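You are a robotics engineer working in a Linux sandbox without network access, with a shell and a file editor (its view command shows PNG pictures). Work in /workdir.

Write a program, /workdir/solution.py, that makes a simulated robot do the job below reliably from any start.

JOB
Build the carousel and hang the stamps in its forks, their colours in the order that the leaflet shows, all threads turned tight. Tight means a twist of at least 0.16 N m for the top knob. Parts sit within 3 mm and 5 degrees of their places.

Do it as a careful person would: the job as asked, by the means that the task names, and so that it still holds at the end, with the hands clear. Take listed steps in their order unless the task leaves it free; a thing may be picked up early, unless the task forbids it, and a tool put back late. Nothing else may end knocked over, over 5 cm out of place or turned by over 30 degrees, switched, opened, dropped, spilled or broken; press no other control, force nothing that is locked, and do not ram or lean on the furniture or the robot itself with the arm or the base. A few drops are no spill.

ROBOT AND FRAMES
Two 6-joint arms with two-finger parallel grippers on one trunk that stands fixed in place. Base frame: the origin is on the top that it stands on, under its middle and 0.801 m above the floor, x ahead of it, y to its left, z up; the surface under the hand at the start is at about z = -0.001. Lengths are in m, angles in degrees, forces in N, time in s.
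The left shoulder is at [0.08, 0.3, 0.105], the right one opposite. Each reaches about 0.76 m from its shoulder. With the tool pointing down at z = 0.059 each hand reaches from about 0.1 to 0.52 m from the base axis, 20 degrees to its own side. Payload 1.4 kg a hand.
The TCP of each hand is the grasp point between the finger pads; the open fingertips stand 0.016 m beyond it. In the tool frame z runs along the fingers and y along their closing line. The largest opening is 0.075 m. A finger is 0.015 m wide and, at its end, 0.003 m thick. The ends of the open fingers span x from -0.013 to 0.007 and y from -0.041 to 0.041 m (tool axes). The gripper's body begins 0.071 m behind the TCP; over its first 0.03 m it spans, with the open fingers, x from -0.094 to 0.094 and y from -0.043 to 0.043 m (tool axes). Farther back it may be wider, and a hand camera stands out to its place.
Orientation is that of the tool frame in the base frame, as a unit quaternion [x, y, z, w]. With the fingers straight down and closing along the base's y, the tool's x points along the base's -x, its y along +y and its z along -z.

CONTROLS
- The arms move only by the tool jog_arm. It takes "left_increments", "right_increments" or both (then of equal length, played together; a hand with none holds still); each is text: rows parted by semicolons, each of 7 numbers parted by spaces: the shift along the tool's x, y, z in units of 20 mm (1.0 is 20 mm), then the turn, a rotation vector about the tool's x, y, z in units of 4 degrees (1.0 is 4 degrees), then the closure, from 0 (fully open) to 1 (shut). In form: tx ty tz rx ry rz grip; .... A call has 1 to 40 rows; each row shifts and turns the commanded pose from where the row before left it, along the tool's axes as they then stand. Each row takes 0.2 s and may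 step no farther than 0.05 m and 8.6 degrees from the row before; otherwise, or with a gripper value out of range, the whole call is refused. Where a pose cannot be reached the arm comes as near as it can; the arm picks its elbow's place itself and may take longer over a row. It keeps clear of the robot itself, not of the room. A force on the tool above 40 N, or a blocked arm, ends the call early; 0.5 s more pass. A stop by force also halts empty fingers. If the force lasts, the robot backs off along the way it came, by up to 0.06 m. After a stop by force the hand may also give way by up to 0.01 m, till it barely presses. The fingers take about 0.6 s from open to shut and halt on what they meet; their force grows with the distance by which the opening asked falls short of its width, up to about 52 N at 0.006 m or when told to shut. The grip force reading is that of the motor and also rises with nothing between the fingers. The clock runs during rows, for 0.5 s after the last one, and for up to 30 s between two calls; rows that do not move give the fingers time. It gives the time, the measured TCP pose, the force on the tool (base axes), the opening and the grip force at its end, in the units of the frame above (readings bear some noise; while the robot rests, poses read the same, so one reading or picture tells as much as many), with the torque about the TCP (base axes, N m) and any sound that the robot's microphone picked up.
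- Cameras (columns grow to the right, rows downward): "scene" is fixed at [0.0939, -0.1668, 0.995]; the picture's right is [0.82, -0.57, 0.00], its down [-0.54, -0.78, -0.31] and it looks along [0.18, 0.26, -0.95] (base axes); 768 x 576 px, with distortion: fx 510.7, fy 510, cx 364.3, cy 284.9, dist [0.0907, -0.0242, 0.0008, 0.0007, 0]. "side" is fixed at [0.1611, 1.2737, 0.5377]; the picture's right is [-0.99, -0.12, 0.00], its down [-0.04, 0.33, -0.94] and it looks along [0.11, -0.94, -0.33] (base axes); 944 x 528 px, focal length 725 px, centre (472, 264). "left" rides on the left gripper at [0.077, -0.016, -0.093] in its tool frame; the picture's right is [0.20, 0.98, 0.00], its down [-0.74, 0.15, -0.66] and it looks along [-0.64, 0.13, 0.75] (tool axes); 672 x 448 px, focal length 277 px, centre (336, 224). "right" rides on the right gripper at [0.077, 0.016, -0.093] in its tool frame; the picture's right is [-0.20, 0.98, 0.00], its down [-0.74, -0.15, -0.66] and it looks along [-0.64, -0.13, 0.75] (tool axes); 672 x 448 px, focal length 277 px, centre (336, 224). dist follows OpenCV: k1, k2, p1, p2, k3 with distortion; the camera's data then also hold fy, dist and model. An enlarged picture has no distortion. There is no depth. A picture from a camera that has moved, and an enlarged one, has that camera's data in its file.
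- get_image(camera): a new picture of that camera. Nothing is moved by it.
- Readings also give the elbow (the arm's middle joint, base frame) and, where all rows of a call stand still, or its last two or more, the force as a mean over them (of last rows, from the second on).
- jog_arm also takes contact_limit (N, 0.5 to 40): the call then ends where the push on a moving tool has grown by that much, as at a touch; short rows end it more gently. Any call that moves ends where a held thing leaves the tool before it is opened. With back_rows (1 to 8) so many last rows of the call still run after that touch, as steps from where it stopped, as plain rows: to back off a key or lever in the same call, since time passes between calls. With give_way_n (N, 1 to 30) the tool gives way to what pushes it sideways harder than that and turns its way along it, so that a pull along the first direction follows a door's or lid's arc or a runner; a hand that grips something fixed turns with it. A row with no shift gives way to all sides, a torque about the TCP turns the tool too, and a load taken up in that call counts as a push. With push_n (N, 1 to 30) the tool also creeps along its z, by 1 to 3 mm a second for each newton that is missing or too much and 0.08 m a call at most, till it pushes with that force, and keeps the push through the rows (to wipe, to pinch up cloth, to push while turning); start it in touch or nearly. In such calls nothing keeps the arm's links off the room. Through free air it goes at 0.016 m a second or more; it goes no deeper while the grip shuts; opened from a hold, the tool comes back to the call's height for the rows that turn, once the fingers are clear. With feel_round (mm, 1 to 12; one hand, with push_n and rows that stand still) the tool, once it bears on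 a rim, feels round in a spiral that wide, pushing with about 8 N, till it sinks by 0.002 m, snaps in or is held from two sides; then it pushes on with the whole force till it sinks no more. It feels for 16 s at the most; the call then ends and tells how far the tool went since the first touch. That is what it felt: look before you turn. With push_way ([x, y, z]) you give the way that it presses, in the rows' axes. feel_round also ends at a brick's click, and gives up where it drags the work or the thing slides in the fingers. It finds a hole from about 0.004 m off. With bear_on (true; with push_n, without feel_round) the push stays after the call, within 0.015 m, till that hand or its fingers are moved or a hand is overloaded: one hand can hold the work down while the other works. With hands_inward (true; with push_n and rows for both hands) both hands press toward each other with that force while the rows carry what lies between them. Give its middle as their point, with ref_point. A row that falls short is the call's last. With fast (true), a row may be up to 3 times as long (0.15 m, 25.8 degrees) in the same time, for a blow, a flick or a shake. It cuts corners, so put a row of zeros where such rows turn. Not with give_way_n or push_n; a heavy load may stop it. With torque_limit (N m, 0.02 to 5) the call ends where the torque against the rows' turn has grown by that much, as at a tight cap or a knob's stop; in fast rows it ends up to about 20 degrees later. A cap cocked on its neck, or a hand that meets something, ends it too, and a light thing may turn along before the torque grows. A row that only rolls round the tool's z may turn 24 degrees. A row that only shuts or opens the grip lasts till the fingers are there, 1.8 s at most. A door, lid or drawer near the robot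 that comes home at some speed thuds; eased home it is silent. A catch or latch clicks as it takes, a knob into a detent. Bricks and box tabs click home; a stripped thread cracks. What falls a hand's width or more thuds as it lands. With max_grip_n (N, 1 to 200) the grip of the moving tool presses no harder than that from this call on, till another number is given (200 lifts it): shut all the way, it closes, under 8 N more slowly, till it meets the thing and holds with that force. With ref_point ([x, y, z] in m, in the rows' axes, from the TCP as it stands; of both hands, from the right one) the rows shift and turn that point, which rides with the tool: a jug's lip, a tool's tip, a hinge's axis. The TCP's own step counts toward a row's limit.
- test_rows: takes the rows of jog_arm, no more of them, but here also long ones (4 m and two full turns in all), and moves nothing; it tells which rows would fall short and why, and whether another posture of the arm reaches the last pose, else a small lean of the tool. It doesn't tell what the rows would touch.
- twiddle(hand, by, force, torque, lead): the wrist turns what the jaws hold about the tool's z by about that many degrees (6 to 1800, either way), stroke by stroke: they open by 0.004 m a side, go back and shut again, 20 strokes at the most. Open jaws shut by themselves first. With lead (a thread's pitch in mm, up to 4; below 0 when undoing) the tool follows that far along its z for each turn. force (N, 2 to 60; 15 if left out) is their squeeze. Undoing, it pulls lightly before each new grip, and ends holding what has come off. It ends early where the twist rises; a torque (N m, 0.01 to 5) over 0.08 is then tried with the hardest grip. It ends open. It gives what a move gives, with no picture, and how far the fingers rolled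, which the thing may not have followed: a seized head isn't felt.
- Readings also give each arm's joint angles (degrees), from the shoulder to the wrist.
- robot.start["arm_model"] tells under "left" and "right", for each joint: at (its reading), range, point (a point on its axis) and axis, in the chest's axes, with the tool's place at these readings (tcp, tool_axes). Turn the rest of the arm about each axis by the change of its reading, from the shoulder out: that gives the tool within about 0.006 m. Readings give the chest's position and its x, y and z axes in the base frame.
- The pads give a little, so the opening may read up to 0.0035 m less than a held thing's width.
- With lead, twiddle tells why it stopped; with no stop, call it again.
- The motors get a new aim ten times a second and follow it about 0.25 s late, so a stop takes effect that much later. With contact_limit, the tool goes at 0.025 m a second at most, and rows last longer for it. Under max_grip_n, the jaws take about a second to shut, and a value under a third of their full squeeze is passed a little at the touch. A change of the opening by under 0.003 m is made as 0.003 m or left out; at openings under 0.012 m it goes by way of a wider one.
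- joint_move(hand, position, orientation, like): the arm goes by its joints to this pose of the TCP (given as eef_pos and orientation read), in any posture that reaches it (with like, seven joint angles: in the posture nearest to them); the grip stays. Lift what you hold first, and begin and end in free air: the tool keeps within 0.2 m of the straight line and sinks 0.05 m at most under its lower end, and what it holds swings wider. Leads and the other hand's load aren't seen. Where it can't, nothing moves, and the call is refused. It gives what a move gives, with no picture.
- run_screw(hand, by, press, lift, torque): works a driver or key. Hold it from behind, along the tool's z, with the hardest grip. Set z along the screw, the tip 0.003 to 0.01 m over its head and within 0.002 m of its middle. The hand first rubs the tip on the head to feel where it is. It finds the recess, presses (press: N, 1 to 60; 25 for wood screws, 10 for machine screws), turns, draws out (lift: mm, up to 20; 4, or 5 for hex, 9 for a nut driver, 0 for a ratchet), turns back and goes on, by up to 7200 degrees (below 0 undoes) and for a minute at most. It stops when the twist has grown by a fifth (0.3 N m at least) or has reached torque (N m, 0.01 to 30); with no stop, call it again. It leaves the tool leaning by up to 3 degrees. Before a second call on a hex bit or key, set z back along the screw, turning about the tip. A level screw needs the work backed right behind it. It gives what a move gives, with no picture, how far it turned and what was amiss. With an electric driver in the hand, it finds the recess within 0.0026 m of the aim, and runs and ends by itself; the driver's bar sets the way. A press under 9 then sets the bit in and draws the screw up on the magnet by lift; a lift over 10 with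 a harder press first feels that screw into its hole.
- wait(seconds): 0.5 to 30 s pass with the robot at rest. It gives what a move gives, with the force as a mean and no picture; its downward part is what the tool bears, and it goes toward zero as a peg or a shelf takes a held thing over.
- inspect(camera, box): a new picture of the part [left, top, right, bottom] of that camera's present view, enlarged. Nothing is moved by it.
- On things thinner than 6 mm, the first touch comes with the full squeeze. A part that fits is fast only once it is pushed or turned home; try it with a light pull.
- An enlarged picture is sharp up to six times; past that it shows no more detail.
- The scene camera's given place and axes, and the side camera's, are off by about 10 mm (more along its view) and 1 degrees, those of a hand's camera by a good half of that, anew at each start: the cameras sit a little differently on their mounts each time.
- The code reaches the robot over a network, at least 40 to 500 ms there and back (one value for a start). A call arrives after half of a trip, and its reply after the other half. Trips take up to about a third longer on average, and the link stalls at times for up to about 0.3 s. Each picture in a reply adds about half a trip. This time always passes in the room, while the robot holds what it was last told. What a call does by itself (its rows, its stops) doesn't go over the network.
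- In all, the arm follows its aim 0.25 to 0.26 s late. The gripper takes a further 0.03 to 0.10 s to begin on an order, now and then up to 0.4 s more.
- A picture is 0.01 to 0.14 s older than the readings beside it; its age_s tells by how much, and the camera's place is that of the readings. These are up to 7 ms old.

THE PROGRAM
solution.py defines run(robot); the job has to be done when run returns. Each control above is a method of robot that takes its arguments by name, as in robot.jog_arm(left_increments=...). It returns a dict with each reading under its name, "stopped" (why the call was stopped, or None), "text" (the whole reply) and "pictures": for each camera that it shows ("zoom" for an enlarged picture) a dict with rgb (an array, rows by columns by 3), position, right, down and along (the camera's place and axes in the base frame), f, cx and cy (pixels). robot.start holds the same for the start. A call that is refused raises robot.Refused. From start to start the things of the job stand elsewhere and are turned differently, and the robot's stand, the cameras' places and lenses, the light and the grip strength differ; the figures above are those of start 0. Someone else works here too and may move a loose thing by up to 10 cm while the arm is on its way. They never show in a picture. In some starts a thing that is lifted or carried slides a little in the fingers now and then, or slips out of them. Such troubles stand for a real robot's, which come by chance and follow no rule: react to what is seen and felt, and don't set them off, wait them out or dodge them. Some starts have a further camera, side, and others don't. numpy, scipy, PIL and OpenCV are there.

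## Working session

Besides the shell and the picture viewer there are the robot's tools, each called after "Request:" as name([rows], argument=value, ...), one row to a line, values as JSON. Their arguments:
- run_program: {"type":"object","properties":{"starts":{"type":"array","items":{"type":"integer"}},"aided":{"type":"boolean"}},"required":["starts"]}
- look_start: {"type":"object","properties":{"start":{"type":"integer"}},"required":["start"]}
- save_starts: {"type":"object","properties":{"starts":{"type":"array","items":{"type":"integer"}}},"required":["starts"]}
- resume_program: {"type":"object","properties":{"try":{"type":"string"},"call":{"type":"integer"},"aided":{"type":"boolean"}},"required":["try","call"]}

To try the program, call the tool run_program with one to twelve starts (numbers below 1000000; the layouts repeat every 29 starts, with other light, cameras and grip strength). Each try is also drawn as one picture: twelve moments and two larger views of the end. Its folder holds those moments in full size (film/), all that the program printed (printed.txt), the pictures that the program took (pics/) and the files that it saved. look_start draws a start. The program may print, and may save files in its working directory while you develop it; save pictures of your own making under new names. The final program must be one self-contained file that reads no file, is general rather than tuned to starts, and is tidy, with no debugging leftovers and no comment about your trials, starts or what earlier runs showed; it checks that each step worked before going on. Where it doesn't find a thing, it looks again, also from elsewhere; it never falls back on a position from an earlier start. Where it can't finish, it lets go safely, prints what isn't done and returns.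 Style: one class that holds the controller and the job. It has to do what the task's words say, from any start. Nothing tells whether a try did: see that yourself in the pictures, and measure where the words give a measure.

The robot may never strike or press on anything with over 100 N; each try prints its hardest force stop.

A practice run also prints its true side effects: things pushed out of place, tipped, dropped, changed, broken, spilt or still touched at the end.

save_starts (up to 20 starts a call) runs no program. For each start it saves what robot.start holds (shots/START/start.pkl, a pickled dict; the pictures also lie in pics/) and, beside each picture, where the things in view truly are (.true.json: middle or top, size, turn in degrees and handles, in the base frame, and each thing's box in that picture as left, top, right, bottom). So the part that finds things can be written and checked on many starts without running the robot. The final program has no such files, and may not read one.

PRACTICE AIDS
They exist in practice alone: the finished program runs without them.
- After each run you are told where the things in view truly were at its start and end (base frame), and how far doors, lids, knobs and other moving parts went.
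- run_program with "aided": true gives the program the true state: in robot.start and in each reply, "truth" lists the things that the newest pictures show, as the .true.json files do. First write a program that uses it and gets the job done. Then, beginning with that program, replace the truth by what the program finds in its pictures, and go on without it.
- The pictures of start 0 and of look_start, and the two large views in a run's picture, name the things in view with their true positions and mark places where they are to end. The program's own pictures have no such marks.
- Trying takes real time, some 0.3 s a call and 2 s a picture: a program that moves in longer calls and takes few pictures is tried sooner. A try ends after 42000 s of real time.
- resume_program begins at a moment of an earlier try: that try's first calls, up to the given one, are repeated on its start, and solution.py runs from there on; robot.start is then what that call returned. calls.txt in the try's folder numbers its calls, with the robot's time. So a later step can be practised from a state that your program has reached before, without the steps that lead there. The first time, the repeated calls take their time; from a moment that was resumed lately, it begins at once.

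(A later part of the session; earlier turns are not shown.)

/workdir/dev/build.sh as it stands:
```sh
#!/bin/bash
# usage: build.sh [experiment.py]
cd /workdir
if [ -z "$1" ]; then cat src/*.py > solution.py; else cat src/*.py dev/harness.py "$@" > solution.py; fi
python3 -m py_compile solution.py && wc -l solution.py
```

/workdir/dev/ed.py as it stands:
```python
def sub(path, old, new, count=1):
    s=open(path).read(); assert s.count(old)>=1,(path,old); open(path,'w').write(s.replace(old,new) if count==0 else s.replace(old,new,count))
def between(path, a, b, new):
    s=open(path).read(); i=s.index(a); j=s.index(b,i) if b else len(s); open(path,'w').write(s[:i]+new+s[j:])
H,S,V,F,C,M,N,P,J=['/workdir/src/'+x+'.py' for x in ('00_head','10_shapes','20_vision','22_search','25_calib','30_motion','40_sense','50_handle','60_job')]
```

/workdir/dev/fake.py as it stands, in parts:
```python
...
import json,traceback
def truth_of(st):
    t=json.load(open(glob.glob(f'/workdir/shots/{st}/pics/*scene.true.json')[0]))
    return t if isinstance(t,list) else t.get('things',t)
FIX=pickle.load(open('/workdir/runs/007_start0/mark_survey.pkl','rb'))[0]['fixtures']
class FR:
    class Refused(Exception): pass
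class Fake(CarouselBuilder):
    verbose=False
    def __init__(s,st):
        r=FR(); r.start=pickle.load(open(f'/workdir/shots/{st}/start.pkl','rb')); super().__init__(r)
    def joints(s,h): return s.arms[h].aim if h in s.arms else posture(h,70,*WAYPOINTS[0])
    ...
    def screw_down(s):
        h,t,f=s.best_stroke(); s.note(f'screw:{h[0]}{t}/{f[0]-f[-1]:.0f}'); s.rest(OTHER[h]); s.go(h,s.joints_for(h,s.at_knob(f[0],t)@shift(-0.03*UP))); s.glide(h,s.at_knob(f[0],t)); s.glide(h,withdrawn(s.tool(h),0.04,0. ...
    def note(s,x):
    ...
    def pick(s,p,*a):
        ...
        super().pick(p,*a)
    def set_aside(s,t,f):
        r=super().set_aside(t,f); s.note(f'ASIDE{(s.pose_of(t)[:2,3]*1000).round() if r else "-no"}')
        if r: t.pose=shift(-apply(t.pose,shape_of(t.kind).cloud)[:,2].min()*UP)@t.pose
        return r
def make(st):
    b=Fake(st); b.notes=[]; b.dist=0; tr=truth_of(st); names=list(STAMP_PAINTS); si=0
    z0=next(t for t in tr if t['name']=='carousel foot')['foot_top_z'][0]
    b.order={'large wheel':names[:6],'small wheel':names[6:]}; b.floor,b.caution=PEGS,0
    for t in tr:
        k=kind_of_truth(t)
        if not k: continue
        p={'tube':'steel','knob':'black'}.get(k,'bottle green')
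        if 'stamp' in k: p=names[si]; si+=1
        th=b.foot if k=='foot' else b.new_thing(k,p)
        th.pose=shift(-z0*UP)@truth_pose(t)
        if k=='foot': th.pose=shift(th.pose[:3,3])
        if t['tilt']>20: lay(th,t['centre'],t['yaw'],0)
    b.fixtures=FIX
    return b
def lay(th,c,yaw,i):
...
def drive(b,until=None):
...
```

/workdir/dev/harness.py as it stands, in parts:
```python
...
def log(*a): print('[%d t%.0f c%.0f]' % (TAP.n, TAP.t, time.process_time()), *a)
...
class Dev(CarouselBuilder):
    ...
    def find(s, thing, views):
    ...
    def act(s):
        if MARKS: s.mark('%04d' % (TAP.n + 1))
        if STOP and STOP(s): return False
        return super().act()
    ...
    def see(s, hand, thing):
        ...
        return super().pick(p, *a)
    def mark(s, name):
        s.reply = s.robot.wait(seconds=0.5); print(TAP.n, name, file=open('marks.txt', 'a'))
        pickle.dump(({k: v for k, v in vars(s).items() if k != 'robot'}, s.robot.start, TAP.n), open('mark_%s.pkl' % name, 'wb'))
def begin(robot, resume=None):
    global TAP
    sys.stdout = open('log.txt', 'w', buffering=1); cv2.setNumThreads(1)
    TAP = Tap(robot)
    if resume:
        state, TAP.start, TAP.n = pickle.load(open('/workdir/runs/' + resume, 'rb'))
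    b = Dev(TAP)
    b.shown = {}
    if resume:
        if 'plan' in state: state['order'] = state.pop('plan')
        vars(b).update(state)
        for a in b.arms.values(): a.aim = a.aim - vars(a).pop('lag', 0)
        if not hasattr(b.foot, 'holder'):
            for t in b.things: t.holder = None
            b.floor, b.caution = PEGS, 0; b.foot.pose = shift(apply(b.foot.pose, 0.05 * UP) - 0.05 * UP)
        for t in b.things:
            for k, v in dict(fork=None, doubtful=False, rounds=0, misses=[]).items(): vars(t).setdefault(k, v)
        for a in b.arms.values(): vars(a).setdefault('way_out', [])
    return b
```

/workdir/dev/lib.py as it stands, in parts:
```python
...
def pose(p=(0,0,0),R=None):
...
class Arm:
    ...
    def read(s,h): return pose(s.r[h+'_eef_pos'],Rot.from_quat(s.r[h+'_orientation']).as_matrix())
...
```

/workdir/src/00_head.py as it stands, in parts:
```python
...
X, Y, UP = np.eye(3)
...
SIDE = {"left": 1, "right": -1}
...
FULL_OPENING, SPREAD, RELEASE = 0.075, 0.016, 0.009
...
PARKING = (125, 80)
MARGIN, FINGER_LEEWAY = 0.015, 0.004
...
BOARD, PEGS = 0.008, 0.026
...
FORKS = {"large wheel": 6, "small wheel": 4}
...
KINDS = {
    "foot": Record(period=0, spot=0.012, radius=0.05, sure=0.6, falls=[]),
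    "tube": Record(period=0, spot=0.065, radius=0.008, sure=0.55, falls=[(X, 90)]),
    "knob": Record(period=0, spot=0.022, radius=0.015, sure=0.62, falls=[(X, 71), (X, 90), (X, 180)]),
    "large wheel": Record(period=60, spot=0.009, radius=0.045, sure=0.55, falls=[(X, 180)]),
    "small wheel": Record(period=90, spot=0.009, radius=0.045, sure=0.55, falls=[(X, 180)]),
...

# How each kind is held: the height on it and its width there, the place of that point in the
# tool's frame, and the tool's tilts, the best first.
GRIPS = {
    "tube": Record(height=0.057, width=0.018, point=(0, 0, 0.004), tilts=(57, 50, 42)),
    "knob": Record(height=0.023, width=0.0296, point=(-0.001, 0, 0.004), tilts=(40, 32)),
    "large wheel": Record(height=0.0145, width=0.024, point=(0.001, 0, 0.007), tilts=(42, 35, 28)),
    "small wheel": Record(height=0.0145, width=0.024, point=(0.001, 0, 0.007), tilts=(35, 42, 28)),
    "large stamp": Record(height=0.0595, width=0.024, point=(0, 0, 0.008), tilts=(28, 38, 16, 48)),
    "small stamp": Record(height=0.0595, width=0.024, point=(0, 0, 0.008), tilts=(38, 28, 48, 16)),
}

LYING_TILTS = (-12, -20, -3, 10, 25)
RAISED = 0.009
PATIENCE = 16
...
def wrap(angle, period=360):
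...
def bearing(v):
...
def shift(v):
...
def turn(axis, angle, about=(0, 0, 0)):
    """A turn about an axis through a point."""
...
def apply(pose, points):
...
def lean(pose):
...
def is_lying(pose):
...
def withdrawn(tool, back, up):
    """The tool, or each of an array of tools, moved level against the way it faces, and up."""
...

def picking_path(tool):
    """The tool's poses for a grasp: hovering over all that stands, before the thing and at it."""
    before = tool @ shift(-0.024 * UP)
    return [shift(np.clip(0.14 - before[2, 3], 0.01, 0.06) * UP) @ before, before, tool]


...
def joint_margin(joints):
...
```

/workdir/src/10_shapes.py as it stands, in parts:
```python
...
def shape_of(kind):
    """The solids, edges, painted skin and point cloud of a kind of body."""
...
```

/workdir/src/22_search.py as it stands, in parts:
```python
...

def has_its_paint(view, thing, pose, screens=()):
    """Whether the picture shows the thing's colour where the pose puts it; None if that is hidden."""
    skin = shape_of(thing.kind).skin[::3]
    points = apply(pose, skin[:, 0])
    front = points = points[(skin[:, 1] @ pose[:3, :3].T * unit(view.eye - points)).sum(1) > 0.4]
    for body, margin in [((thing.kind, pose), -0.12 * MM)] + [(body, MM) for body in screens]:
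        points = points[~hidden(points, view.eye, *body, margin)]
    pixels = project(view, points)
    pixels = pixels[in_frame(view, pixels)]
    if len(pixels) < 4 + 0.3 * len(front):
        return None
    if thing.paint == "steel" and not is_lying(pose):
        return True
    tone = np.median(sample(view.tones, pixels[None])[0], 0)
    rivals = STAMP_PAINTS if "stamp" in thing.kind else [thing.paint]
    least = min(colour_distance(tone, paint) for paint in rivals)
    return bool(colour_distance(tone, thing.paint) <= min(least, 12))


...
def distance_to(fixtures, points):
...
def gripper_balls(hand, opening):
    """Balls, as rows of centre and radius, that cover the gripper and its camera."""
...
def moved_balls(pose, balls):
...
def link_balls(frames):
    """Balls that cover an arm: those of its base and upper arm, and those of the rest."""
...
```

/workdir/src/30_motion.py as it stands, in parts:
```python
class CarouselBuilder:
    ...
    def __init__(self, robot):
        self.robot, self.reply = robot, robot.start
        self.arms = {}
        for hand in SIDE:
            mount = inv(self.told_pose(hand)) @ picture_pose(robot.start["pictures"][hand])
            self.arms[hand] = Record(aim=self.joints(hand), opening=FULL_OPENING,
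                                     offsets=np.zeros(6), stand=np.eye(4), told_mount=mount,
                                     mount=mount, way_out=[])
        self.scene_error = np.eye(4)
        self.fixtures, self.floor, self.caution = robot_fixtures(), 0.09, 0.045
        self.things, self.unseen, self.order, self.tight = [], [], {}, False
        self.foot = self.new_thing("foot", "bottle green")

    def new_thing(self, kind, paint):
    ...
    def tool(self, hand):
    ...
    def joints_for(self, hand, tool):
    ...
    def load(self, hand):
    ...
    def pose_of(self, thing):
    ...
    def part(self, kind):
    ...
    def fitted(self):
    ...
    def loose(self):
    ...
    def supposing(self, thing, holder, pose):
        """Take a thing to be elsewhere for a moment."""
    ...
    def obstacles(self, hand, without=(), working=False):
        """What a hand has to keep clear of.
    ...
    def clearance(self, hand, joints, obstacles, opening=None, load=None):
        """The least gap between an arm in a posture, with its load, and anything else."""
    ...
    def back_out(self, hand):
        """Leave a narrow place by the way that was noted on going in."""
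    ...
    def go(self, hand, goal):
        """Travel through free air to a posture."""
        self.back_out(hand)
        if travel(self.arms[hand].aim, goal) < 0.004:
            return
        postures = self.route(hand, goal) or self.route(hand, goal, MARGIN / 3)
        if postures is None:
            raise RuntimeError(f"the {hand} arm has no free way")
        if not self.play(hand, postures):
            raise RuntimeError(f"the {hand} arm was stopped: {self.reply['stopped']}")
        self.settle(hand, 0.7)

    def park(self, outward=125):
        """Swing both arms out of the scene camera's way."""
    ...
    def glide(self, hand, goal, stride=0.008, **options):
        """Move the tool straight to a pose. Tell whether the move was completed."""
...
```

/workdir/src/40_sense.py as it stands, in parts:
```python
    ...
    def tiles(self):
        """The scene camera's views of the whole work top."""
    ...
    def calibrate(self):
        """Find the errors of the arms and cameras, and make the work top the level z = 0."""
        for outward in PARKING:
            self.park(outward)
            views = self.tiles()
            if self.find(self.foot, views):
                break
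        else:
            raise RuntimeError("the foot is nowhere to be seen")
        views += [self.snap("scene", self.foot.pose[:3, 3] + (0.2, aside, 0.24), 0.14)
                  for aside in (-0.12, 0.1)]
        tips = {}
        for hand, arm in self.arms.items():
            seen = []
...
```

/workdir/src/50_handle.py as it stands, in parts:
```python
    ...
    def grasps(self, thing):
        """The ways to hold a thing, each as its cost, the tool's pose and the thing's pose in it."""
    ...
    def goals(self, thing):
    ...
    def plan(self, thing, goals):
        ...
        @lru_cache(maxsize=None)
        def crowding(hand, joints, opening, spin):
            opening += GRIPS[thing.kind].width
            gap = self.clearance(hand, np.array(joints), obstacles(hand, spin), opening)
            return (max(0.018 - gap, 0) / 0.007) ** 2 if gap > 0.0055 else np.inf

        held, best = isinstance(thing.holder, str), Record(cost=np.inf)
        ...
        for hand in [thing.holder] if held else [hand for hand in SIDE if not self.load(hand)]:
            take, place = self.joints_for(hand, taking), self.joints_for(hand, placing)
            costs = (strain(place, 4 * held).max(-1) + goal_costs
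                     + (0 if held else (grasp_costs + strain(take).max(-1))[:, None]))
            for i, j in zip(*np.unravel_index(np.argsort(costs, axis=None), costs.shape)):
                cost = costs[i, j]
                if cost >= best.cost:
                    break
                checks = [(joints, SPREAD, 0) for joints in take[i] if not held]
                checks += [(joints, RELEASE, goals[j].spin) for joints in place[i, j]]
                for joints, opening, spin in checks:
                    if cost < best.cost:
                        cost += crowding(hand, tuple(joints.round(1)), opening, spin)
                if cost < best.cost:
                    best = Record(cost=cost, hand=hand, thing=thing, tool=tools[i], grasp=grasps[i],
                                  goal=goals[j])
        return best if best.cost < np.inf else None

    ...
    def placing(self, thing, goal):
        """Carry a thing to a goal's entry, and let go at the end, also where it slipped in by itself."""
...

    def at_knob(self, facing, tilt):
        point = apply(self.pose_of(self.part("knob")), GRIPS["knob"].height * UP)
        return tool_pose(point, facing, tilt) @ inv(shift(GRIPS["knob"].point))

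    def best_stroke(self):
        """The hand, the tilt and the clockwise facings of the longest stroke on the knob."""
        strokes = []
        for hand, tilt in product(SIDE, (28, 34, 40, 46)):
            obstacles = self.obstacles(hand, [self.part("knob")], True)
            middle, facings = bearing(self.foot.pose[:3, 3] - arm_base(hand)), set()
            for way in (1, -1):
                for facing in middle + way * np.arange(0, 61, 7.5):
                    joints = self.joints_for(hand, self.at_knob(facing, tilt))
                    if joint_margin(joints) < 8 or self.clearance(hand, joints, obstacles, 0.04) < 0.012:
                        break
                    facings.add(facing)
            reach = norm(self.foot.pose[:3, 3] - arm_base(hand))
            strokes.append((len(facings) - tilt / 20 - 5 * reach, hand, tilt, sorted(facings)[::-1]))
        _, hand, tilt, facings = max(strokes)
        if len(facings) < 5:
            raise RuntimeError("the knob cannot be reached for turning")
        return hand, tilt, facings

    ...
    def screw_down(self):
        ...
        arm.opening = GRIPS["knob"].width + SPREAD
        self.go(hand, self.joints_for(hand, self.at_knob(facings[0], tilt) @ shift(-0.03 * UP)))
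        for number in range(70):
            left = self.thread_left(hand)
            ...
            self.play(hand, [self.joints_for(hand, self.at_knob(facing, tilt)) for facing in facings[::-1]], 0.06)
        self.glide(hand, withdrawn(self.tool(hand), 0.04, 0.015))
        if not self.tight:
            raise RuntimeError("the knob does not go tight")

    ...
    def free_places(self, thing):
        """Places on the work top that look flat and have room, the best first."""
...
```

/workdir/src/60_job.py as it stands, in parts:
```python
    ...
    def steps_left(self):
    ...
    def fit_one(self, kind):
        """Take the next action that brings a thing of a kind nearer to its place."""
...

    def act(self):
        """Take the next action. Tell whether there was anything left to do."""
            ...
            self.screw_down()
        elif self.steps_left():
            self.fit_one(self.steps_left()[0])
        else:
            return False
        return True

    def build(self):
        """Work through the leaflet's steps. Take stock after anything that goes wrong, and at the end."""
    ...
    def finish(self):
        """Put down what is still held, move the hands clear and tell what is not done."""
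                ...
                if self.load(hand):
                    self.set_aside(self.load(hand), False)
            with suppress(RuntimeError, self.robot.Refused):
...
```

View /workdir/dev/m1.png

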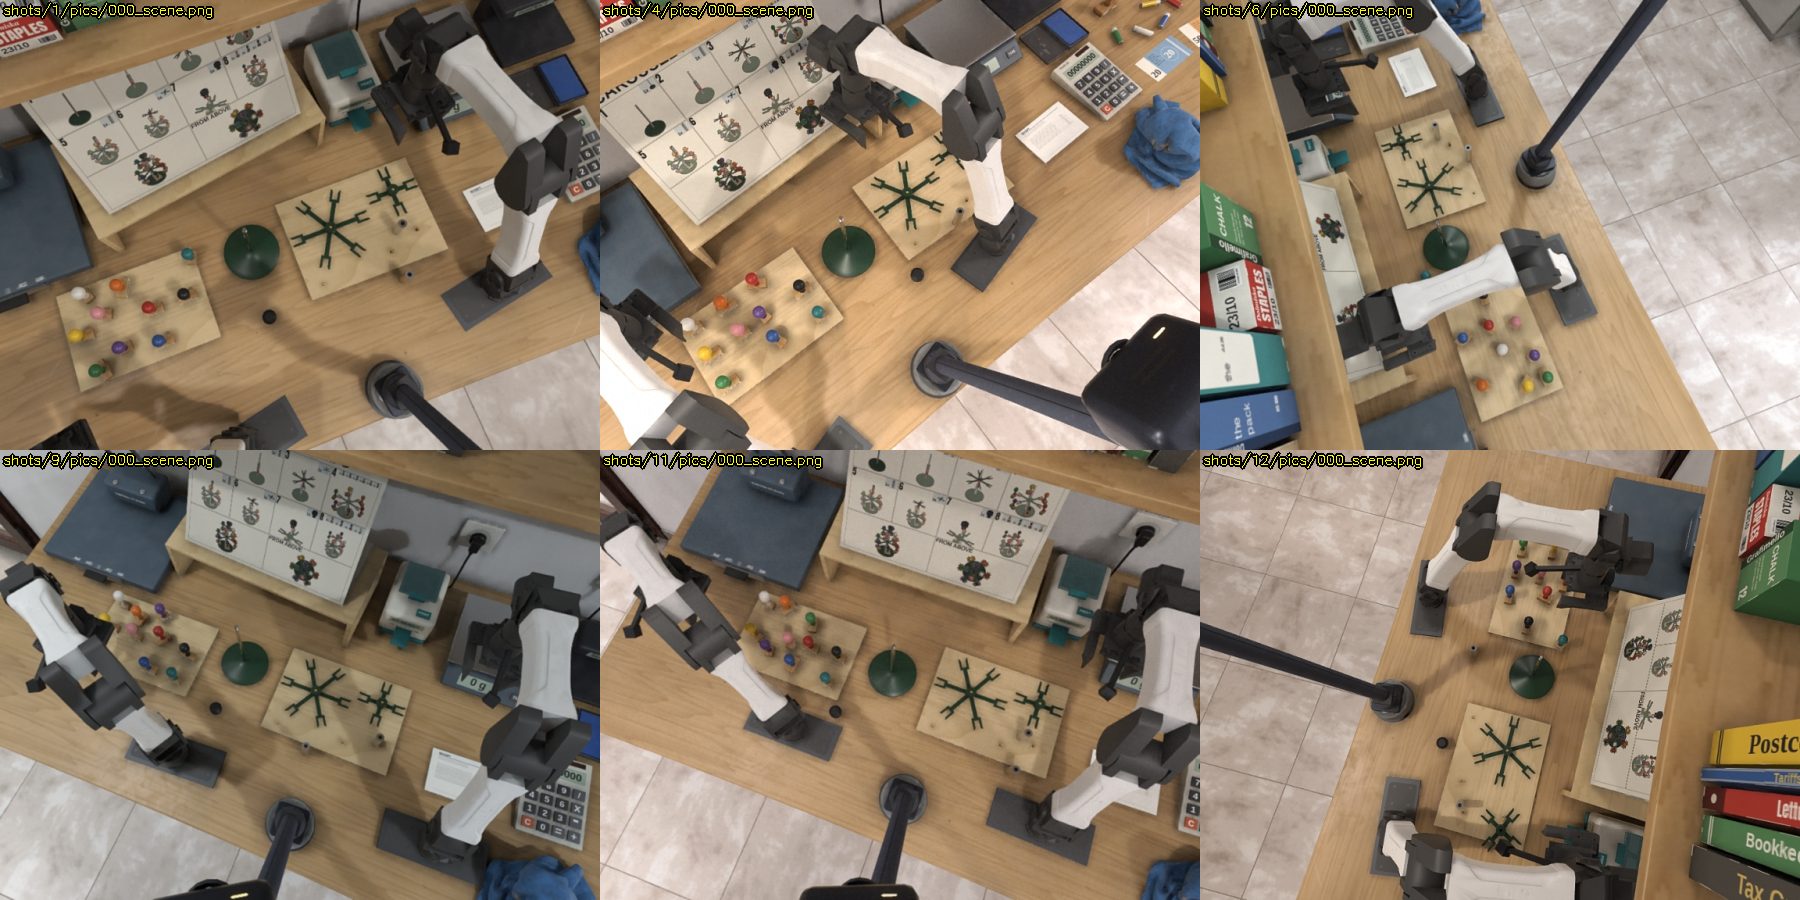

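```bash
cd /workdir && cat > /tmp/e.py <<'EOF'
exec(open('/workdir/dev/ed.py').read())
between(H,"# How each kind is held","RAISED = ",'''# How each kind is held: the height on it and its width there, the place of that point in the
# tool's frame, and the tool's tilts, the best first.
STEEP = (14, 0, -14)
GRIPS = {
    "tube": Record(height=0.057, width=0.018, point=(0, 0, 0.004), tilts=(57, 50, 42, 28, *STEEP)),
    "knob": Record(height=0.023, width=0.0296, point=(-0.001, 0, 0.004), tilts=(40, 30, 47, *STEEP)),
    "large wheel": Record(height=0.0145, width=0.024, point=(0.001, 0, 0.007), tilts=(42, 35, 28, *STEEP)),
    "small wheel": Record(height=0.0145, width=0.024, point=(0.001, 0, 0.007), tilts=(35, 42, 28, *STEEP)),
    "large stamp": Record(height=0.0595, width=0.024, point=(0, 0, 0.008), tilts=(28, 38, 48, *STEEP)),
    "small stamp": Record(height=0.0595, width=0.024, point=(0, 0, 0.008), tilts=(38, 28, 48, *STEEP)),
}
LYING_TILTS = (-12, -20, -3, 10, 25, 40)
''')
sub(P,'''                    joints = self.joints_for(hand, self.at_knob(facing, tilt))
                    if joint_margin(joints) < 8 or self.clearance(hand, joints, obstacles, 0.04) < 0.012:
                        break''','''                    joints, above = (self.joints_for(hand, self.at_knob(facing, tilt, up)) for up in (0, 0.03))
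                    if (min(joint_margin(joints), joint_margin(above) + 5) < 8
                            or self.clearance(hand, joints, obstacles, 0.04) < 0.012):
                        break''')
sub(P,'''    def at_knob(self, facing, tilt):
        point = apply(self.pose_of(self.part("knob")), GRIPS["knob"].height * UP)''','''    def at_knob(self, facing, tilt, up=0):
        point = apply(self.pose_of(self.part("knob")), (GRIPS["knob"].height + up) * UP)''')
sub(P,'''self.at_knob(facings[0], tilt) @ shift(-0.03 * UP)))
''','''self.at_knob(facings[0], tilt, 0.03)))
        arm.way_out = [self.tool(hand)]
''')
sub(P,'''        self.glide(hand, withdrawn(self.tool(hand), 0.04, 0.015))
''','''        self.back_out(hand)
''')
K='/workdir/dev/fake.py'
between(K,'def truth_of','FIX=','''def truth_of(st):
    out=[]
    for cam in ('scene','left','right','side'):
        for f in glob.glob(f'/workdir/shots/{st}/pics/*{cam}.true.json'):
            t=json.load(open(f))
            for x in (t if isinstance(t,list) else t.get('things',t)):
                if 'centre' in x and not any(x['centre']==y['centre'] for y in out): x.setdefault('tilt',0); x.setdefault('yaw',0); out.append(x)
    return out
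''')
sub(K,'''    b.fixtures=FIX
''','''    yaw=bearing(b.part('large wheel').pose[:3,3]-b.part('small wheel').pose[:3,3])-90
    Mv=shift(b.foot.pose[:3,3])@turn(UP,np.clip(yaw,-10,10)+8)@shift((-0.373,-0.0999,0))
    b.fixtures=FIX[:4]+[p@inv(Mv) for p in FIX[4:]]
    if not any(t.kind=='knob' for t in b.things): b.new_thing('knob','black').pose=shift((0.2,0.2,0))
''')
sub(K,'''s.at_knob(f[0],t)@shift(-0.03*UP))); s.glide(h,s.at_knob(f[0],t)); s.glide(h,withdrawn(s.tool(h),0.04,0.015));''','''s.at_knob(f[0],t,0.03))); s.glide(h,s.at_knob(f[0],t)); s.glide(h,s.at_knob(f[0],t,0.03));''')
EOF
python3 /tmp/e.py; cat > dev/F <<'EOF'
#!/bin/bash
cd /workdir; (python3 dev/fake.py 0 1 3 4 5 6 7 > /tmp/a.txt 2>&1 & python3 dev/fake.py 8 9 10 11 12 13 14 > /tmp/b.txt 2>&1; wait); cat /tmp/a.txt /tmp/b.txt
EOF
chmod +x dev/F; dev/F
```

```text
0 16 True 16s tub:l4 lar:l4 bla:l1 red:l1 blu:l4 ora:l6 ~-90red:l8 yel:l2 ~-60yel:l8 gre:l2 tub:l1 sma:r1 kno:l1 screw:l40/105 whi:l2 pin:l2 ~-90whi:l9 pur:l2 ~-90pur:l9 ~-30pin:r8 tea:l3
1 16 False 10s tub:l4 lar:l4 bla:l1 blu:l1 red:l4 gre:l7 ERR(the left arm has no free way)
3 16 True 16s tub:l4 lar:l4 yel:l1 gre:l2 ora:l4 blu:l5 ~-90gre:l9 bla:l3 ~-60blu:l8 red:l3 tub:l1 sma:l3 kno:l2 screw:l40/105 pin:l3 tea:l3 ~-90pin:l13 whi:l3 ~-90whi:l13 pur:l3
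4 16 True 21s tub:l5 lar:r4 yel:l1 gre:l1 blu:r2 bla:r3 ora:l7 ~90gre:r9 red:l3 tub:r4 ASIDE[220. 200.] tub:r1 sma:r0 kno:l1 screw:r40/105 whi:l2 pur:l3 tea:r4 ~90whi:l10 pin:l2
5 16 True 28s tub:l5 lar:l4 ora:l2 yel:l2 gre:l5 ~60ora:l8 red:l2 bla:l5 ~60red:l8 blu:l12 tub:l1 sma:l1 kno:r6[-18>62/59] screw:l40/90 whi:l3 ~30whi:r8 pin:l2 ~-60whi:l14 ~-60whi:l10 ~-30whi:l15 pur:l3 tea:r5 ASIDE[220. -60.] tea:r2
6 16 False 17s tub:l4 lar:l3 ora:l2 yel:l3 red:l5 ~-60yel:l7 gre:l2 blu:l6 ~-90gre:l9 bla:l6 tub:l1 sma:r1 kno:l4 screw:l40/105 pur:l3 whi:l5 ~90pur:r10 pin:l4 ASIDE-no ERR(the teal stamp cannot be brought to its place)
7 16 False 18s tub:r4 lar:l4 red:l2 ora:l2 bla:l6 yel:l7 ~-90ora:l10 gre:l3 ~-60yel:l9 blu:l5 tub:l1 sma:l2 kno:r6 screw:l40/90 pin:l3 whi:l4 ~-60whi:l10 ~-60whi:l14 pur:l2 ASIDE-no ERR(the teal stamp cannot be brought to its place)
8 16 False 21s tub:r7 lar:r4 blu:l2 gre:l3 red:r5 yel:l7 ~90gre:l8 ora:l5 ASIDE-no ERR(the black stamp cannot be brought to its place)
9 16 True 17s tub:l4 lar:l4 gre:l1 blu:l2 yel:l4 bla:l5 ~-90blu:l9 red:l2 ~-90red:l9 ora:l2 tub:l1 sma:l1 kno:r2 ASIDE[280.   0.] kno:l1 screw:l46/105 pur:l2 whi:l3 ~60whi:l8 pin:l6 ~90whi:l21 ~90pin:l21 tea:l2
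10 16 True 14s tub:r4 lar:l4 bla:l1 red:l2 blu:l4 ora:l5 ~-90red:l9 yel:l3 gre:l12 tub:l0 sma:r2 kno:l1 screw:l40/105 pur:l2 tea:l4 ~90tea:r11 whi:l5 ~90pur:r11 pin:l3
11 16 True 19s tub:l5 lar:r4 bla:l2 red:l3 ora:l6 ~60ora:r7 blu:l4 gre:l8 ~90blu:l9 yel:l3 tub:l1 sma:r1 kno:r5 ASIDE[280. -80.] kno:l1 screw:l46/105 whi:l3 ~30whi:r9 pin:l3 ~-90pin:l23 ~-60whi:l14 pur:l2 ~-60pur:l8 tea:r12
12 16 False 11s tub:r4 lar:l4 bla:l1 red:l2 ora:l4 blu:l5 ERR(the left arm has no free way)
13 16 True 17s tub:l5 lar:l4 red:l2 ora:l2 bla:l6 yel:l7 ~-90ora:l9 gre:l2 ~-90gre:l9 blu:l2 tub:l2 sma:l1 kno:l1 screw:l40/90 whi:l3 pin:l6 ~-60whi:l9 ~-60whi:l14 pur:l2 ~-60pur:l9 tea:l5
14 16 True 16s tub:r4 lar:l4 ora:l2 yel:l3 red:l6 ~-60yel:l7 gre:l2 blu:l6 ~-90gre:l9 bla:l5 tub:l1 sma:r1 kno:l1 screw:l40/105 whi:l3 pur:l3 ~90pur:r11 pin:l3 ~90whi:r11 tea:l7
```

```bash
cd /workdir && cat >> dev/fake.py <<'EOF'
def why(b,hand,joints,obstacles,opening=None,load=None):
    frames=b.frames(hand,joints)
    if opening is None: opening=GRIPS[load.kind].width if load else b.arms[hand].opening
    balls=gripper_balls(hand,opening)
    if load:
        pts=apply(load.pose,shape_of(load.kind).cloud[::7]); balls=np.vstack([balls,np.c_[pts,np.zeros(len(pts))]])
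    near,far=link_balls(frames); loc=np.vstack([far*0,balls]); balls=np.vstack([far,moved_balls(frames[-1],balls)]); c,r=balls[:,:3],balls[:,3]
    own=(cdist(c,near[:,:3])-near[:,3]).min(1)-0.005; own[:len(far)]=1
    D=dict(own=own,things=obstacles.tree.query(c)[0],arm=(cdist(c,obstacles.balls[:,:3])-obstacles.balls[:,3]).min(1)-0.01,fix=distance_to(b.fixtures,c),floor=c[:,2]-np.where(r>0,*obstacles.floors))
    return {k:(round(1000*(v-r).min()),int((v-r).argmin()),(loc[(v-r).argmin(),:3]*1000).round().tolist()) for k,v in D.items() if (v-r).min()<0.025}
EOF
cat > /tmp/t.py <<'EOF'
exec(open('/workdir/dev/fake.py').read())
for st in (1,12):
    b=make(st); r0=b.route
    def route(hand,goal,margin=MARGIN):
        r=r0(hand,goal,margin)
        if r is None:
            o=b.obstacles(hand); print(margin,b.load(hand) and b.load(hand).name)
            for j in (b.joints(hand),goal): print(j,b.frames(hand,j)[-1,:3,3],why(b,hand,j,o,load=b.load(hand)))
        return r
    b.route=route; drive(b)
for st in (6,7,8):
    print([t for t in truth_of(st) if t['tilt']>5], make(st).foot.pose[:2,3])
EOF
python3 /tmp/t.py; python3 dev/mont.py dev/m1.png 3 660 shots/{6,7,8}/pics/*scene.png
```

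```text
0.015 green stamp
[-39.77   9.11  96.82  73.96  62.   -89.74] [0.33 0.47 0.11] {'floor': (22, 334, [26.0, 16.0, 62.0])}
[ 10.01  23.42  77.23  73.39  62.59 -77.22] [0.44 0.19 0.12] {'things': (1, 405, [39.0, -3.0, 51.0])}
0.005 green stamp
[-39.77   9.11  96.82  73.96  62.   -89.74] [0.33 0.47 0.11] {'floor': (22, 334, [26.0, 16.0, 62.0])}
[ 10.01  23.42  77.23  73.39  62.59 -77.22] [0.44 0.19 0.12] {'things': (1, 405, [39.0, -3.0, 51.0])}
0.015 blue stamp
[ -1.43 -30.14 130.51  52.88  98.6   16.52] [0.27 0.32 0.11] {'floor': (22, 334, [27.0, 16.0, 61.0])}
[ 10.13  19.09  83.13  74.78  62.15 -83.59] [0.41 0.2  0.12] {'things': (2, 330, [22.0, 20.0, 48.0])}
0.005 blue stamp
[ -1.43 -30.14 130.51  52.88  98.6   16.52] [0.27 0.32 0.11] {'floor': (22, 334, [27.0, 16.0, 61.0])}
[ 10.13  19.09  83.13  74.78  62.15 -83.59] [0.41 0.2  0.12] {'things': (2, 330, [22.0, 20.0, 48.0])}
[{'name': 'office stamp', 'centre': [0.363, 0.188, 0.003], 'size': [0.028, 0.024, 0.068], 'yaw': -142.0, 'tilt': 88, 'foot_top_z': [-0.011, 0.016], 'box': [282, 347, 297, 358]}] [0.3  0.12]
[{'name': 'office stamp', 'centre': [0.406, 0.295, 0.005], 'size': [0.028, 0.024, 0.068], 'yaw': -89.0, 'tilt': 88, 'foot_top_z': [-0.008, 0.019], 'box': [353, 157, 376, 186]}] [0.28 0.18]
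[{'name': 'spacer tube', 'centre': [0.139, -0.358, 0.001], 'size': [0.018, 0.018, 0.068], 'yaw': 96.0, 'tilt': 90, 'foot_top_z': [-0.011, 0.013], 'box': [283, 450, 320, 462]}] [ 0.31 -0.03]
```

View /workdir/dev/m1.png

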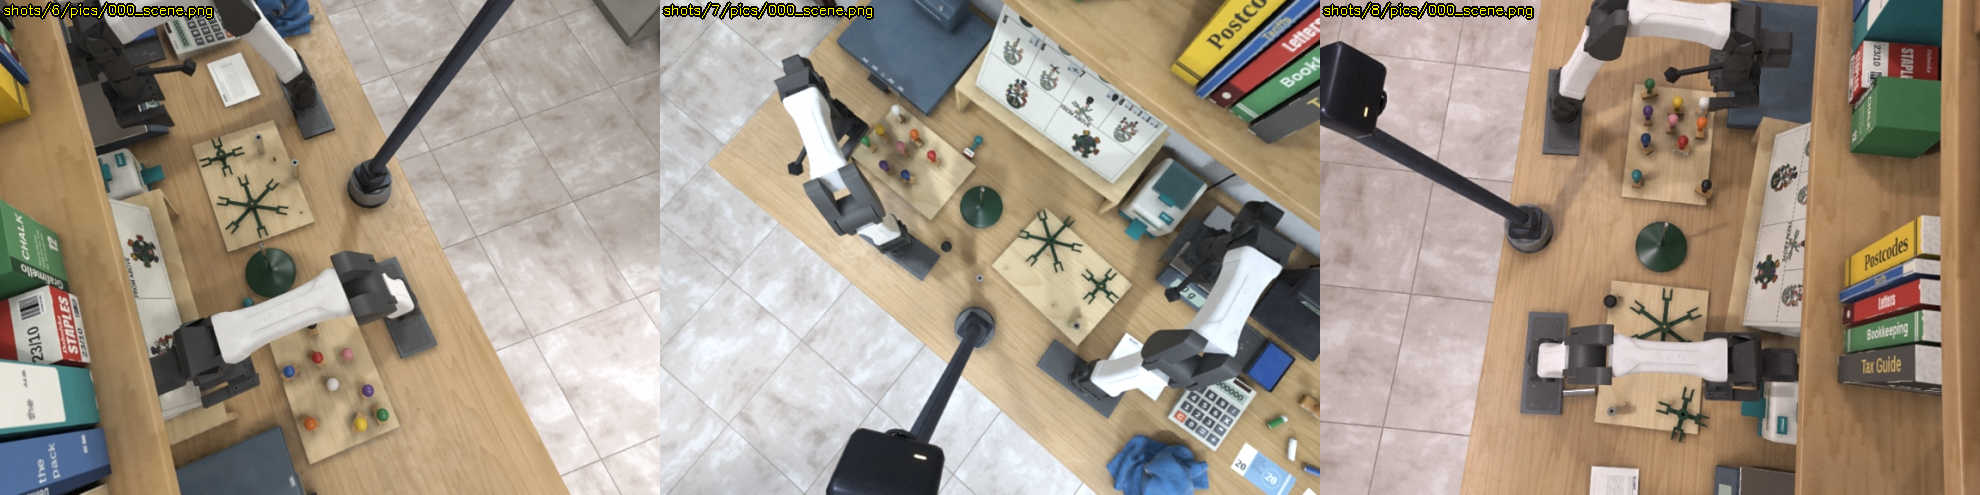

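```bash
cd /workdir && cat > /tmp/e.py <<'EOF'
exec(open('/workdir/dev/ed.py').read())
sub(H,'LYING_TILTS = (-12, -20, -3, 10, 25, 40)','LYING_TILTS = (-27, 40, -23, 32, -14, 14, 0)')
sub(P,'''        def crowding(hand, joints, opening, spin):
            opening += GRIPS[thing.kind].width
            gap = self.clearance(hand, np.array(joints), obstacles(hand, spin), opening)
            return (max(0.018 - gap, 0) / 0.007) ** 2 if gap > 0.0055 else np.inf
''','''        def crowding(hand, joints, opening, spin, grasp):
            load = grasp is not None and Record(kind=thing.kind, pose=grasps[grasp])
            gap = self.clearance(hand, np.array(joints), obstacles(hand, spin),
                                 GRIPS[thing.kind].width + opening, load)
            return (max(0.018 - gap, 0) / 0.007) ** 2 if gap > 0.0055 else np.inf
''')
sub(P,'''                checks = [(joints, SPREAD, 0) for joints in take[i] if not held]
                checks += [(joints, RELEASE, goals[j].spin) for joints in place[i, j]]
                for joints, opening, spin in checks:
                    if cost < best.cost:
                        cost += crowding(hand, tuple(joints.round(1)), opening, spin)
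''','''                checks = [(joints, SPREAD, 0, None) for joints in take[i] if not held]
                checks += [(joints, RELEASE, goals[j].spin, grasp)
                           for joints, grasp in zip(place[i, j], (None, i, None))]
                for joints, *state in checks:
                    if cost < best.cost:
                        cost += crowding(hand, tuple(joints.round(1)), *state)
''')
between(P,'    def set_aside(',None,'''    def set_aside(self, thing, to_be_fitted=False):
        """Stand a thing at a free place, if asked at one from which it can be fitted.

        What lies and cannot be stood up at once is laid there. Tell whether it could be done.
        """
        def fits_from(place):
            with self.supposing(thing, None, shift(place)):
                return not to_be_fitted or self.plan(thing, self.goals(thing))

        pose = self.pose_of(thing)
        if not thing.holder and not self.plan(thing, [table_goal(pose)]):
            return False
        places = list(filter(fits_from, self.free_places(thing)))
        for rest, place in product((np.eye(4), nearest_rest(thing.kind, pose)), places):
            plan = self.plan(thing, [table_goal(shift(place + BOARD * UP) @ turn(UP, yaw) @ rest)
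                                     for yaw in range(0, 360, 10)])
            if plan:
                if not thing.holder:
                    self.pick(plan)
                self.put_down(thing, plan.goal)
                return True
        return False

    def put_down(self, thing, goal):
        """Lower a held thing till the work top bears it, and let go."""
        with self.placing(thing, goal) as hand:
            self.see(hand, thing)
            for height in np.arange(0.005, -0.015, -0.002):
                tool = shift(height * UP) @ goal.pose @ inv(thing.pose)
                self.glide(hand, tool, 0.005)
                if height < 0 and self.tool(hand)[2, 3] > tool[2, 3] + 0.0025:
                    break
        if not self.see(hand, thing):
            raise RuntimeError(f"the {thing.name} did not stay where it was put")
''')
sub(F,'''def has_its_paint(''','''def nearest_rest(kind, pose):
    """The pose, with its middle over the origin, into which a thing settles when it is put down."""
    ups = [apply(pose @ turn(UP, yaw), turn(axis, angle)[2, :3]) - pose[:3, 3]
           for axis, angle in [(X, 0)] + KINDS[kind].falls for yaw in range(0, 360, KINDS[kind].period or 2)]
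    up, shape = max(ups, key=lambda way: way[2]), shape_of(kind)
    rest = turn(np.cross(up, UP), np.degrees(np.arccos(min(up[2], 1)))) @ pose
    return shift(-np.r_[apply(rest, shape.middle)[:2], apply(rest, shape.cloud)[:, 2].min()]) @ rest


def has_its_paint(''')
sub(H,'''def picking_path(tool):''','''def table_goal(pose):
    return Record(pose=pose, cost=0, spin=0, entry=0.04 * UP, exit=(0.01, 0.04))


def picking_path(tool):''')
sub(J,'''    def act(self):''','''    def tidy_up(self):
        """Stand up a thing that lies, or take one from under the wheels. Tell whether there was one."""
        for thing in self.loose():
            if thing.pose is not None and thing.rounds < 3 and not any(map(self.load, SIDE)):
                cloud = apply(inv(self.foot.pose) @ thing.pose, shape_of(thing.kind).cloud)
                if (is_lying(thing.pose) or norm(cloud[:, :2], axis=1).min() < SWEEP * (thing.kind not in FORKS)) \\
                        and self.set_aside(thing):
                    thing.rounds += 1
                    return True
        return False

    def act(self):''')
sub(J,'''        elif self.steps_left():
            self.fit_one(self.steps_left()[0])
        else:
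            return False
        return True''','''        elif not self.steps_left():
            return False
        elif not self.tidy_up():
            self.fit_one(self.steps_left()[0])
        return True''')
sub(J,'self.set_aside(self.load(hand), False)','self.set_aside(self.load(hand))')
sub(H,'RAISED = 0.009','RAISED, SWEEP = 0.009, 0.105')
sub('/workdir/dev/fake.py','''    def set_aside(s,t,f):
        r=super().set_aside(t,f); s.note(f'ASIDE{(s.pose_of(t)[:2,3]*1000).round() if r else "-no"}')''','''    def set_aside(s,t,f=False):
        r=super().set_aside(t,f)
        if r: s.note(f'ASIDE{(s.pose_of(t)[:2,3]*1000).round()}{lean(t.pose):.0f}')''')
EOF
python3 /tmp/e.py; dev/F
```

```text
0 16 True 15s tub:l4 lar:l4 bla:l2 red:l2 blu:l5 ora:l6 ~-90red:l9 yel:l3 ~-90yel:l9 gre:l3 tub:l1 sma:r1 kno:l1 screw:l40/105 whi:l2 pur:l2 ~90whi:l9 pin:l2 ~90pin:l9 tea:l3
1 16 True 15s tub:l4 lar:l4 bla:l2 blu:l2 red:l5 ~30blu:l7 gre:l4 ~90gre:l9 yel:l2 ~60yel:l8 ora:l2 tub:l1 sma:r2 kno:l1 screw:l40/105 pur:l2 ~-30pur:l11 tea:l7 ~-60tea:l8 pin:l3 ~-90pin:l10 whi:l4
3 16 True 16s tub:l4 lar:l4 yel:l2 gre:l2 ora:l5 blu:l6 ~-90gre:l10 bla:l3 ~-90bla:l9 red:l3 tub:l1 sma:l3 kno:l2 screw:l40/105 pin:l3 tea:l4 ~-90pin:l13 whi:l3 ~-90whi:l13 pur:l3
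4 16 True 19s tub:l5 lar:r4 yel:l2 blu:r3 ~-60blu:r8 gre:l2 bla:r4 ora:l8 ~90gre:r9 red:l4 tub:r4 ASIDE[220. 200.]0 tub:r1 sma:r0 kno:l1 screw:r40/105 whi:l2 pur:l3 tea:r4 ~90whi:l10 pin:l2
5 16 False 25s kno:l3[162>-8/27] ASIDE[155.  98.]71 kno:l3[-8>160/31] ASIDE[140. 100.]0 tub:l5 lar:l4 ora:l2 yel:l2 gre:l5 ~60ora:l8 red:l3 bla:l5 ~60yel:r8 blu:l12 tub:l1 sma:l1 kno:l2 screw:l40/90 whi:l4 ~30whi:r9 pin:l2 ~-60whi:l14 ~-60whi:l10 ~-30whi:l15 pur:l3 ERR(the teal stamp cannot be brought to its place)
6 16 False 14s tub:l4 lar:l3 red:l2 ora:l2 bla:l5 yel:l5 ~-90ora:l10 gre:l3 blu:l10 tub:l1 sma:r1 kno:l4 screw:l40/105 pur:l4 whi:l6 ~90pur:r11 pin:l5 ERR(the teal stamp cannot be brought to its place)
7 16 False 18s tub:r4 lar:l4 ora:l2 yel:l2 red:l7 ~-60yel:l8 gre:l3 blu:l7 ~-90gre:l10 bla:l4 tub:l1 sma:l2 kno:r6 screw:l40/90 pin:l3 whi:l4 ~-60whi:l11 ~-60whi:l15 pur:l2 ERR(the teal stamp cannot be brought to its place)
8 16 False 11s tub:r7 lar:r4 blu:l3 gre:l3 red:r5 yel:l7 ~90gre:l9 ora:l5 ERR(the black stamp cannot be brought to its place)
9 16 True 18s tub:l4 lar:l4 gre:l2 blu:l2 yel:l5 bla:l6 ~-90blu:l9 red:l3 ~-60bla:l9 ora:l3 tub:l1 sma:l1 kno:r1 ASIDE[280.   0.]0 kno:l1 screw:l46/105 pur:l3 whi:l3 ~60whi:l9 pin:l6 ~90whi:l21 ~90pin:l21 tea:l3
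10 16 True 14s tub:r4 lar:l4 bla:l2 red:l2 blu:l5 ora:l5 ~-90red:l9 yel:l3 gre:l12 tub:l0 sma:r2 kno:l1 screw:l40/105 pur:l3 tea:l4 ~90tea:r12 whi:l5 ~90pur:r12 pin:l4
11 16 False 13s tub:l5 lar:r4 bla:l2 red:l4 ora:l7 ~60ora:r8 blu:l4 gre:l8 ~90blu:l10 yel:l4 tub:l1 sma:r1 ERR(the knob cannot be brought to its place)
12 16 True 13s tea:l0 ASIDE[160.  40.]0 tub:r4 lar:l4 bla:l2 red:l3 ora:l5 blu:l5 ~90bla:l9 gre:l3 ~60gre:l8 yel:l2 tub:l1 sma:r1 kno:l1 screw:l40/105 pin:l2 whi:l3 ~-90whi:l10 pur:l3 tea:r7
13 16 True 17s bla:l4 ASIDE[ 300. -280.]0 tub:l5 lar:l4 red:l2 ora:l2 yel:l7 ~-90ora:l10 gre:l3 ~-90gre:l10 blu:l3 bla:r4 tub:l2 sma:l1 kno:l1 screw:l40/90 whi:l4 pin:l6 ~-60whi:l10 ~-60whi:l14 pur:l3 ~-60pur:l10 tea:l6
14 16 True 15s tub:r4 lar:l4 ora:l2 yel:l3 red:l7 ~-60yel:l8 gre:l2 blu:l7 ~-90gre:l9 bla:l5 tub:l1 sma:r1 kno:l1 screw:l40/105 whi:l3 pur:l4 ~90pur:r11 pin:l4 ~90whi:r11 tea:l7
```

```bash
cd /workdir && cat >> dev/fake.py <<'EOF'
def whypick(b,t,n=3):
    print(t.name,(apply(b.pose_of(t),GRIPS[t.kind].height*UP)*1000).round(),'axis',round(bearing(b.pose_of(t)[:3,2])),'foot',(b.foot.pose[:2,3]*1000).round())
    for hand in SIDE:
        o=b.obstacles(hand,[t],True); R=[]
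        for c,tool,g in b.grasps(t):
            J=[b.joints_for(hand,p) for p in picking_path(tool)]
            m=min(map(joint_margin,J))
            if m<0: continue
            gaps=[b.clearance(hand,j,o,GRIPS[t.kind].width+SPREAD) for j in J]
            R.append((min(min(gaps)*1000,m*1.0),wrap(bearing(tool[:3,1])-90),tool,m,gaps,J))
        for r in sorted(R,key=lambda r:-r[0])[:n]:
            k=int(np.argmin(r[4])); tool=r[2]
            print('  ',hand,'facing %.0f tilt %.0f margin %.0f'%(r[1],np.degrees(np.arcsin(-tool[2,0])),r[3]),(np.array(r[4])*1000).round(),r[5][k].round(),why(b,hand,r[5][k],o,GRIPS[t.kind].width+SPREAD))
EOF
cat > /tmp/t.py <<'EOF'
exec(open('/workdir/dev/fake.py').read())
for st,name in ((5,'teal stamp'),(6,'teal stamp'),(7,'teal stamp'),(8,'black stamp'),(8,'tube'),(11,'knob')):
    b=make(st); print(st,end=' '); whypick(b,next(t for t in b.things if t.name==name),2)
EOF
python3 /tmp/t.py
```

```text
5 teal stamp [165. 300.  68.] axis 0 foot [273. 163.]
   left facing 30 tilt 14 margin 5 [18.  7.  2.] [ -0. -43. 142.  69.  97.  29.] {'own': (2, 43, [-6.0, 34.0, -77.0])}
   left facing 30 tilt 0 margin 2 [22. 18. 13.] [ -9. -29. 137.  72.  90.  21.] {'own': (13, 13, [87.0, -18.0, -104.0])}
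   right facing 100 tilt 48 margin 25 [34. 27. 16.] [ 76.  47.  61.  27.  73. -16.] {'arm': (16, 47, [-38.0, 29.0, -19.0])}
   right facing 110 tilt 48 margin 15 [38. 32. 18.] [ 75.  50.  54.  34.  65. -25.] {'arm': (18, 47, [-38.0, 29.0, -19.0])}
6 teal stamp [347. 208.  12.] axis 128 foot [304. 118.]
   left facing -52 tilt 40 margin 33 [39. 13.  2.] [  7.  -7. 142.  15.  63. -37.] {'things': (2, 17, [45.0, -10.0, -115.0]), 'fix': (19, 39, [-80.0, 34.0, -77.0]), 'floor': (15, 13, [87.0, -18.0, -104.0])}
   left facing -52 tilt 32 margin 40 [39. 14. -0.] [ 11.  -4. 135.  23.  70. -37.] {'things': (0, 13, [87.0, -18.0, -104.0]), 'fix': (11, 39, [-80.0, 34.0, -77.0])}
7 teal stamp [381. 295.  12.] axis -179 foot [278. 178.]
   left facing 1 tilt 40 margin 30 [39. 18.  3.] [  2.  -8. 145.   4.  92.   2.] {'things': (14, 43, [-6.0, 34.0, -77.0]), 'fix': (3, 352, [-93.0, -30.0, -42.0]), 'floor': (15, 13, [87.0, -18.0, -104.0])}
   left facing 1 tilt 32 margin 39 [ 32.   2. -10.] [  1.  -3. 136.  15.  91.   2.] {'things': (23, 43, [-6.0, 34.0, -77.0]), 'fix': (-10, 351, [-93.0, -32.0, -43.0])}
8 black stamp [401. 108.  68.] axis 0 foot [306. -26.]
   left facing 10 tilt 48 margin 51 [26. 25.  8.] [ 41.   5. 120.  20. 125.  39.] {'fix': (8, 147, [-51.0, 27.0, -28.0])}
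   left facing 20 tilt 48 margin 40 [22. 22.  4.] [ 42.   9. 114.  30. 131.  52.] {'fix': (4, 316, [-50.0, -22.0, -27.0])}
   right facing 20 tilt 48 margin 51 [22. 22.  4.] [ 57.  30.  87.  21. 116.  26.] {'things': (22, 13, [87.0, 18.0, -104.0]), 'fix': (4, 316, [-50.0, -22.0, -27.0])}
   right facing 10 tilt 38 margin 24 [22. 16.  0.] [ 56.  40.  66.  46. 116.  39.] {'things': (16, 13, [87.0, 18.0, -104.0]), 'fix': (0, 316, [-50.0, -22.0, -27.0])}
8 tube [ 162. -356.    9.] axis 6 foot [306. -26.]
   right facing 6 tilt -27 margin 3 [  6.  -0. -12.] [-11.   8. 134.  64.  98. -15.] {'own': (-5, 13, [87.0, 18.0, -104.0]), 'things': (-12, 28, [-6.0, -34.0, -77.0]), 'floor': (22, 39, [-80.0, 34.0, -77.0])}
   right facing 6 tilt -23 margin 5 [  5.  -3. -13.] [-12.   4. 136.  62.  97. -17.] {'own': (-10, 13, [87.0, 18.0, -104.0]), 'things': (-13, 27, [-25.0, -34.0, -77.0])}
11 knob [127. 216.  23.] axis 0 foot [268. 127.]
   left facing -110 tilt -14 margin 5 [15.  8.  3.] [ 77. -14. 144.  62.  98. -33.] {'own': (3, 13, [87.0, -18.0, -104.0]), 'fix': (4, 205, [-14.0, -27.0, 4.0])}
   left facing -10 tilt 0 margin 8 [14.  4.  0.] [ 40. -27. 147.  59.  90.  30.] {'own': (0, 43, [-6.0, 34.0, -77.0]), 'things': (10, 123, [-50.0, 39.0, -39.0]), 'fix': (20, 229, [7.0, -28.0, -2.0])}
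   right facing 140 tilt 40 margin 22 [20. 20. 10.] [ 75.  46.  67.  48.  54. -59.] {'things': (21, 13, [87.0, 18.0, -104.0]), 'arm': (17, 282, [-93.0, -33.0, -42.0]), 'fix': (10, 160, [-5.0, 25.0, 13.0]), 'floor': (22, 13, [87.0, 18.0, -104.0])}
   right facing 30 tilt 40 margin 28 [34. 12.  9.] [ 90.  43.  71.  43. 124.  53.] {'arm': (9, 40, [-62.0, 34.0, -77.0]), 'fix': (11, 96, [7.0, 23.0, -6.0]), 'floor': (22, 13, [87.0, 18.0, -104.0])}
```

```bash
cd /workdir && du -sh runs/017_start0 runs; df -h . | tail -1; cat > dev/e9.py <<'EOF'
import resource
RESUME = None
PATIENCE = 9
def run(robot):
    b = begin(robot, RESUME)
    try:
        b.build(); b.finish()
    except Exception: traceback.print_exc(file=sys.stdout)
    log('END', resource.getrusage(resource.RUSAGE_SELF).ru_maxrss // 1024, 'MB')
EOF
python3 - <<'EOF'
exec(open('/workdir/dev/ed.py').read())
D='/workdir/dev/harness.py'
sub(D,"        if MARKS: s.mark","        if MARKS and s.order: s.mark")
sub(D,'''        vars(b).update(state)
''','''        vars(b).update(state); vars(b).setdefault('unseen', [])
''')
sub(D,'''    def mark(s, name):''','''    def put_down(s, thing, goal):
        log('PUT DOWN', thing.name, (goal.pose[:3, 3] * 1000).round(), round(lean(goal.pose))); return super().put_down(thing, goal)
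    def mark(s, name):''')
sub(N,'''        for outward in PARKING:
            self.park(outward)
            views = self.tiles()
            if self.find(self.foot''','''        self.scene_error = np.eye(4)
        for outward in PARKING:
            self.park(outward)
            views = self.tiles()
            if self.find(self.foot''')
EOF
dev/build.sh dev/e9.py
```

```text
3.7G	runs/017_start0
1.1G	runs
/dev/vda        252G  6.2G   75G   8% /
2128 solution.py
```

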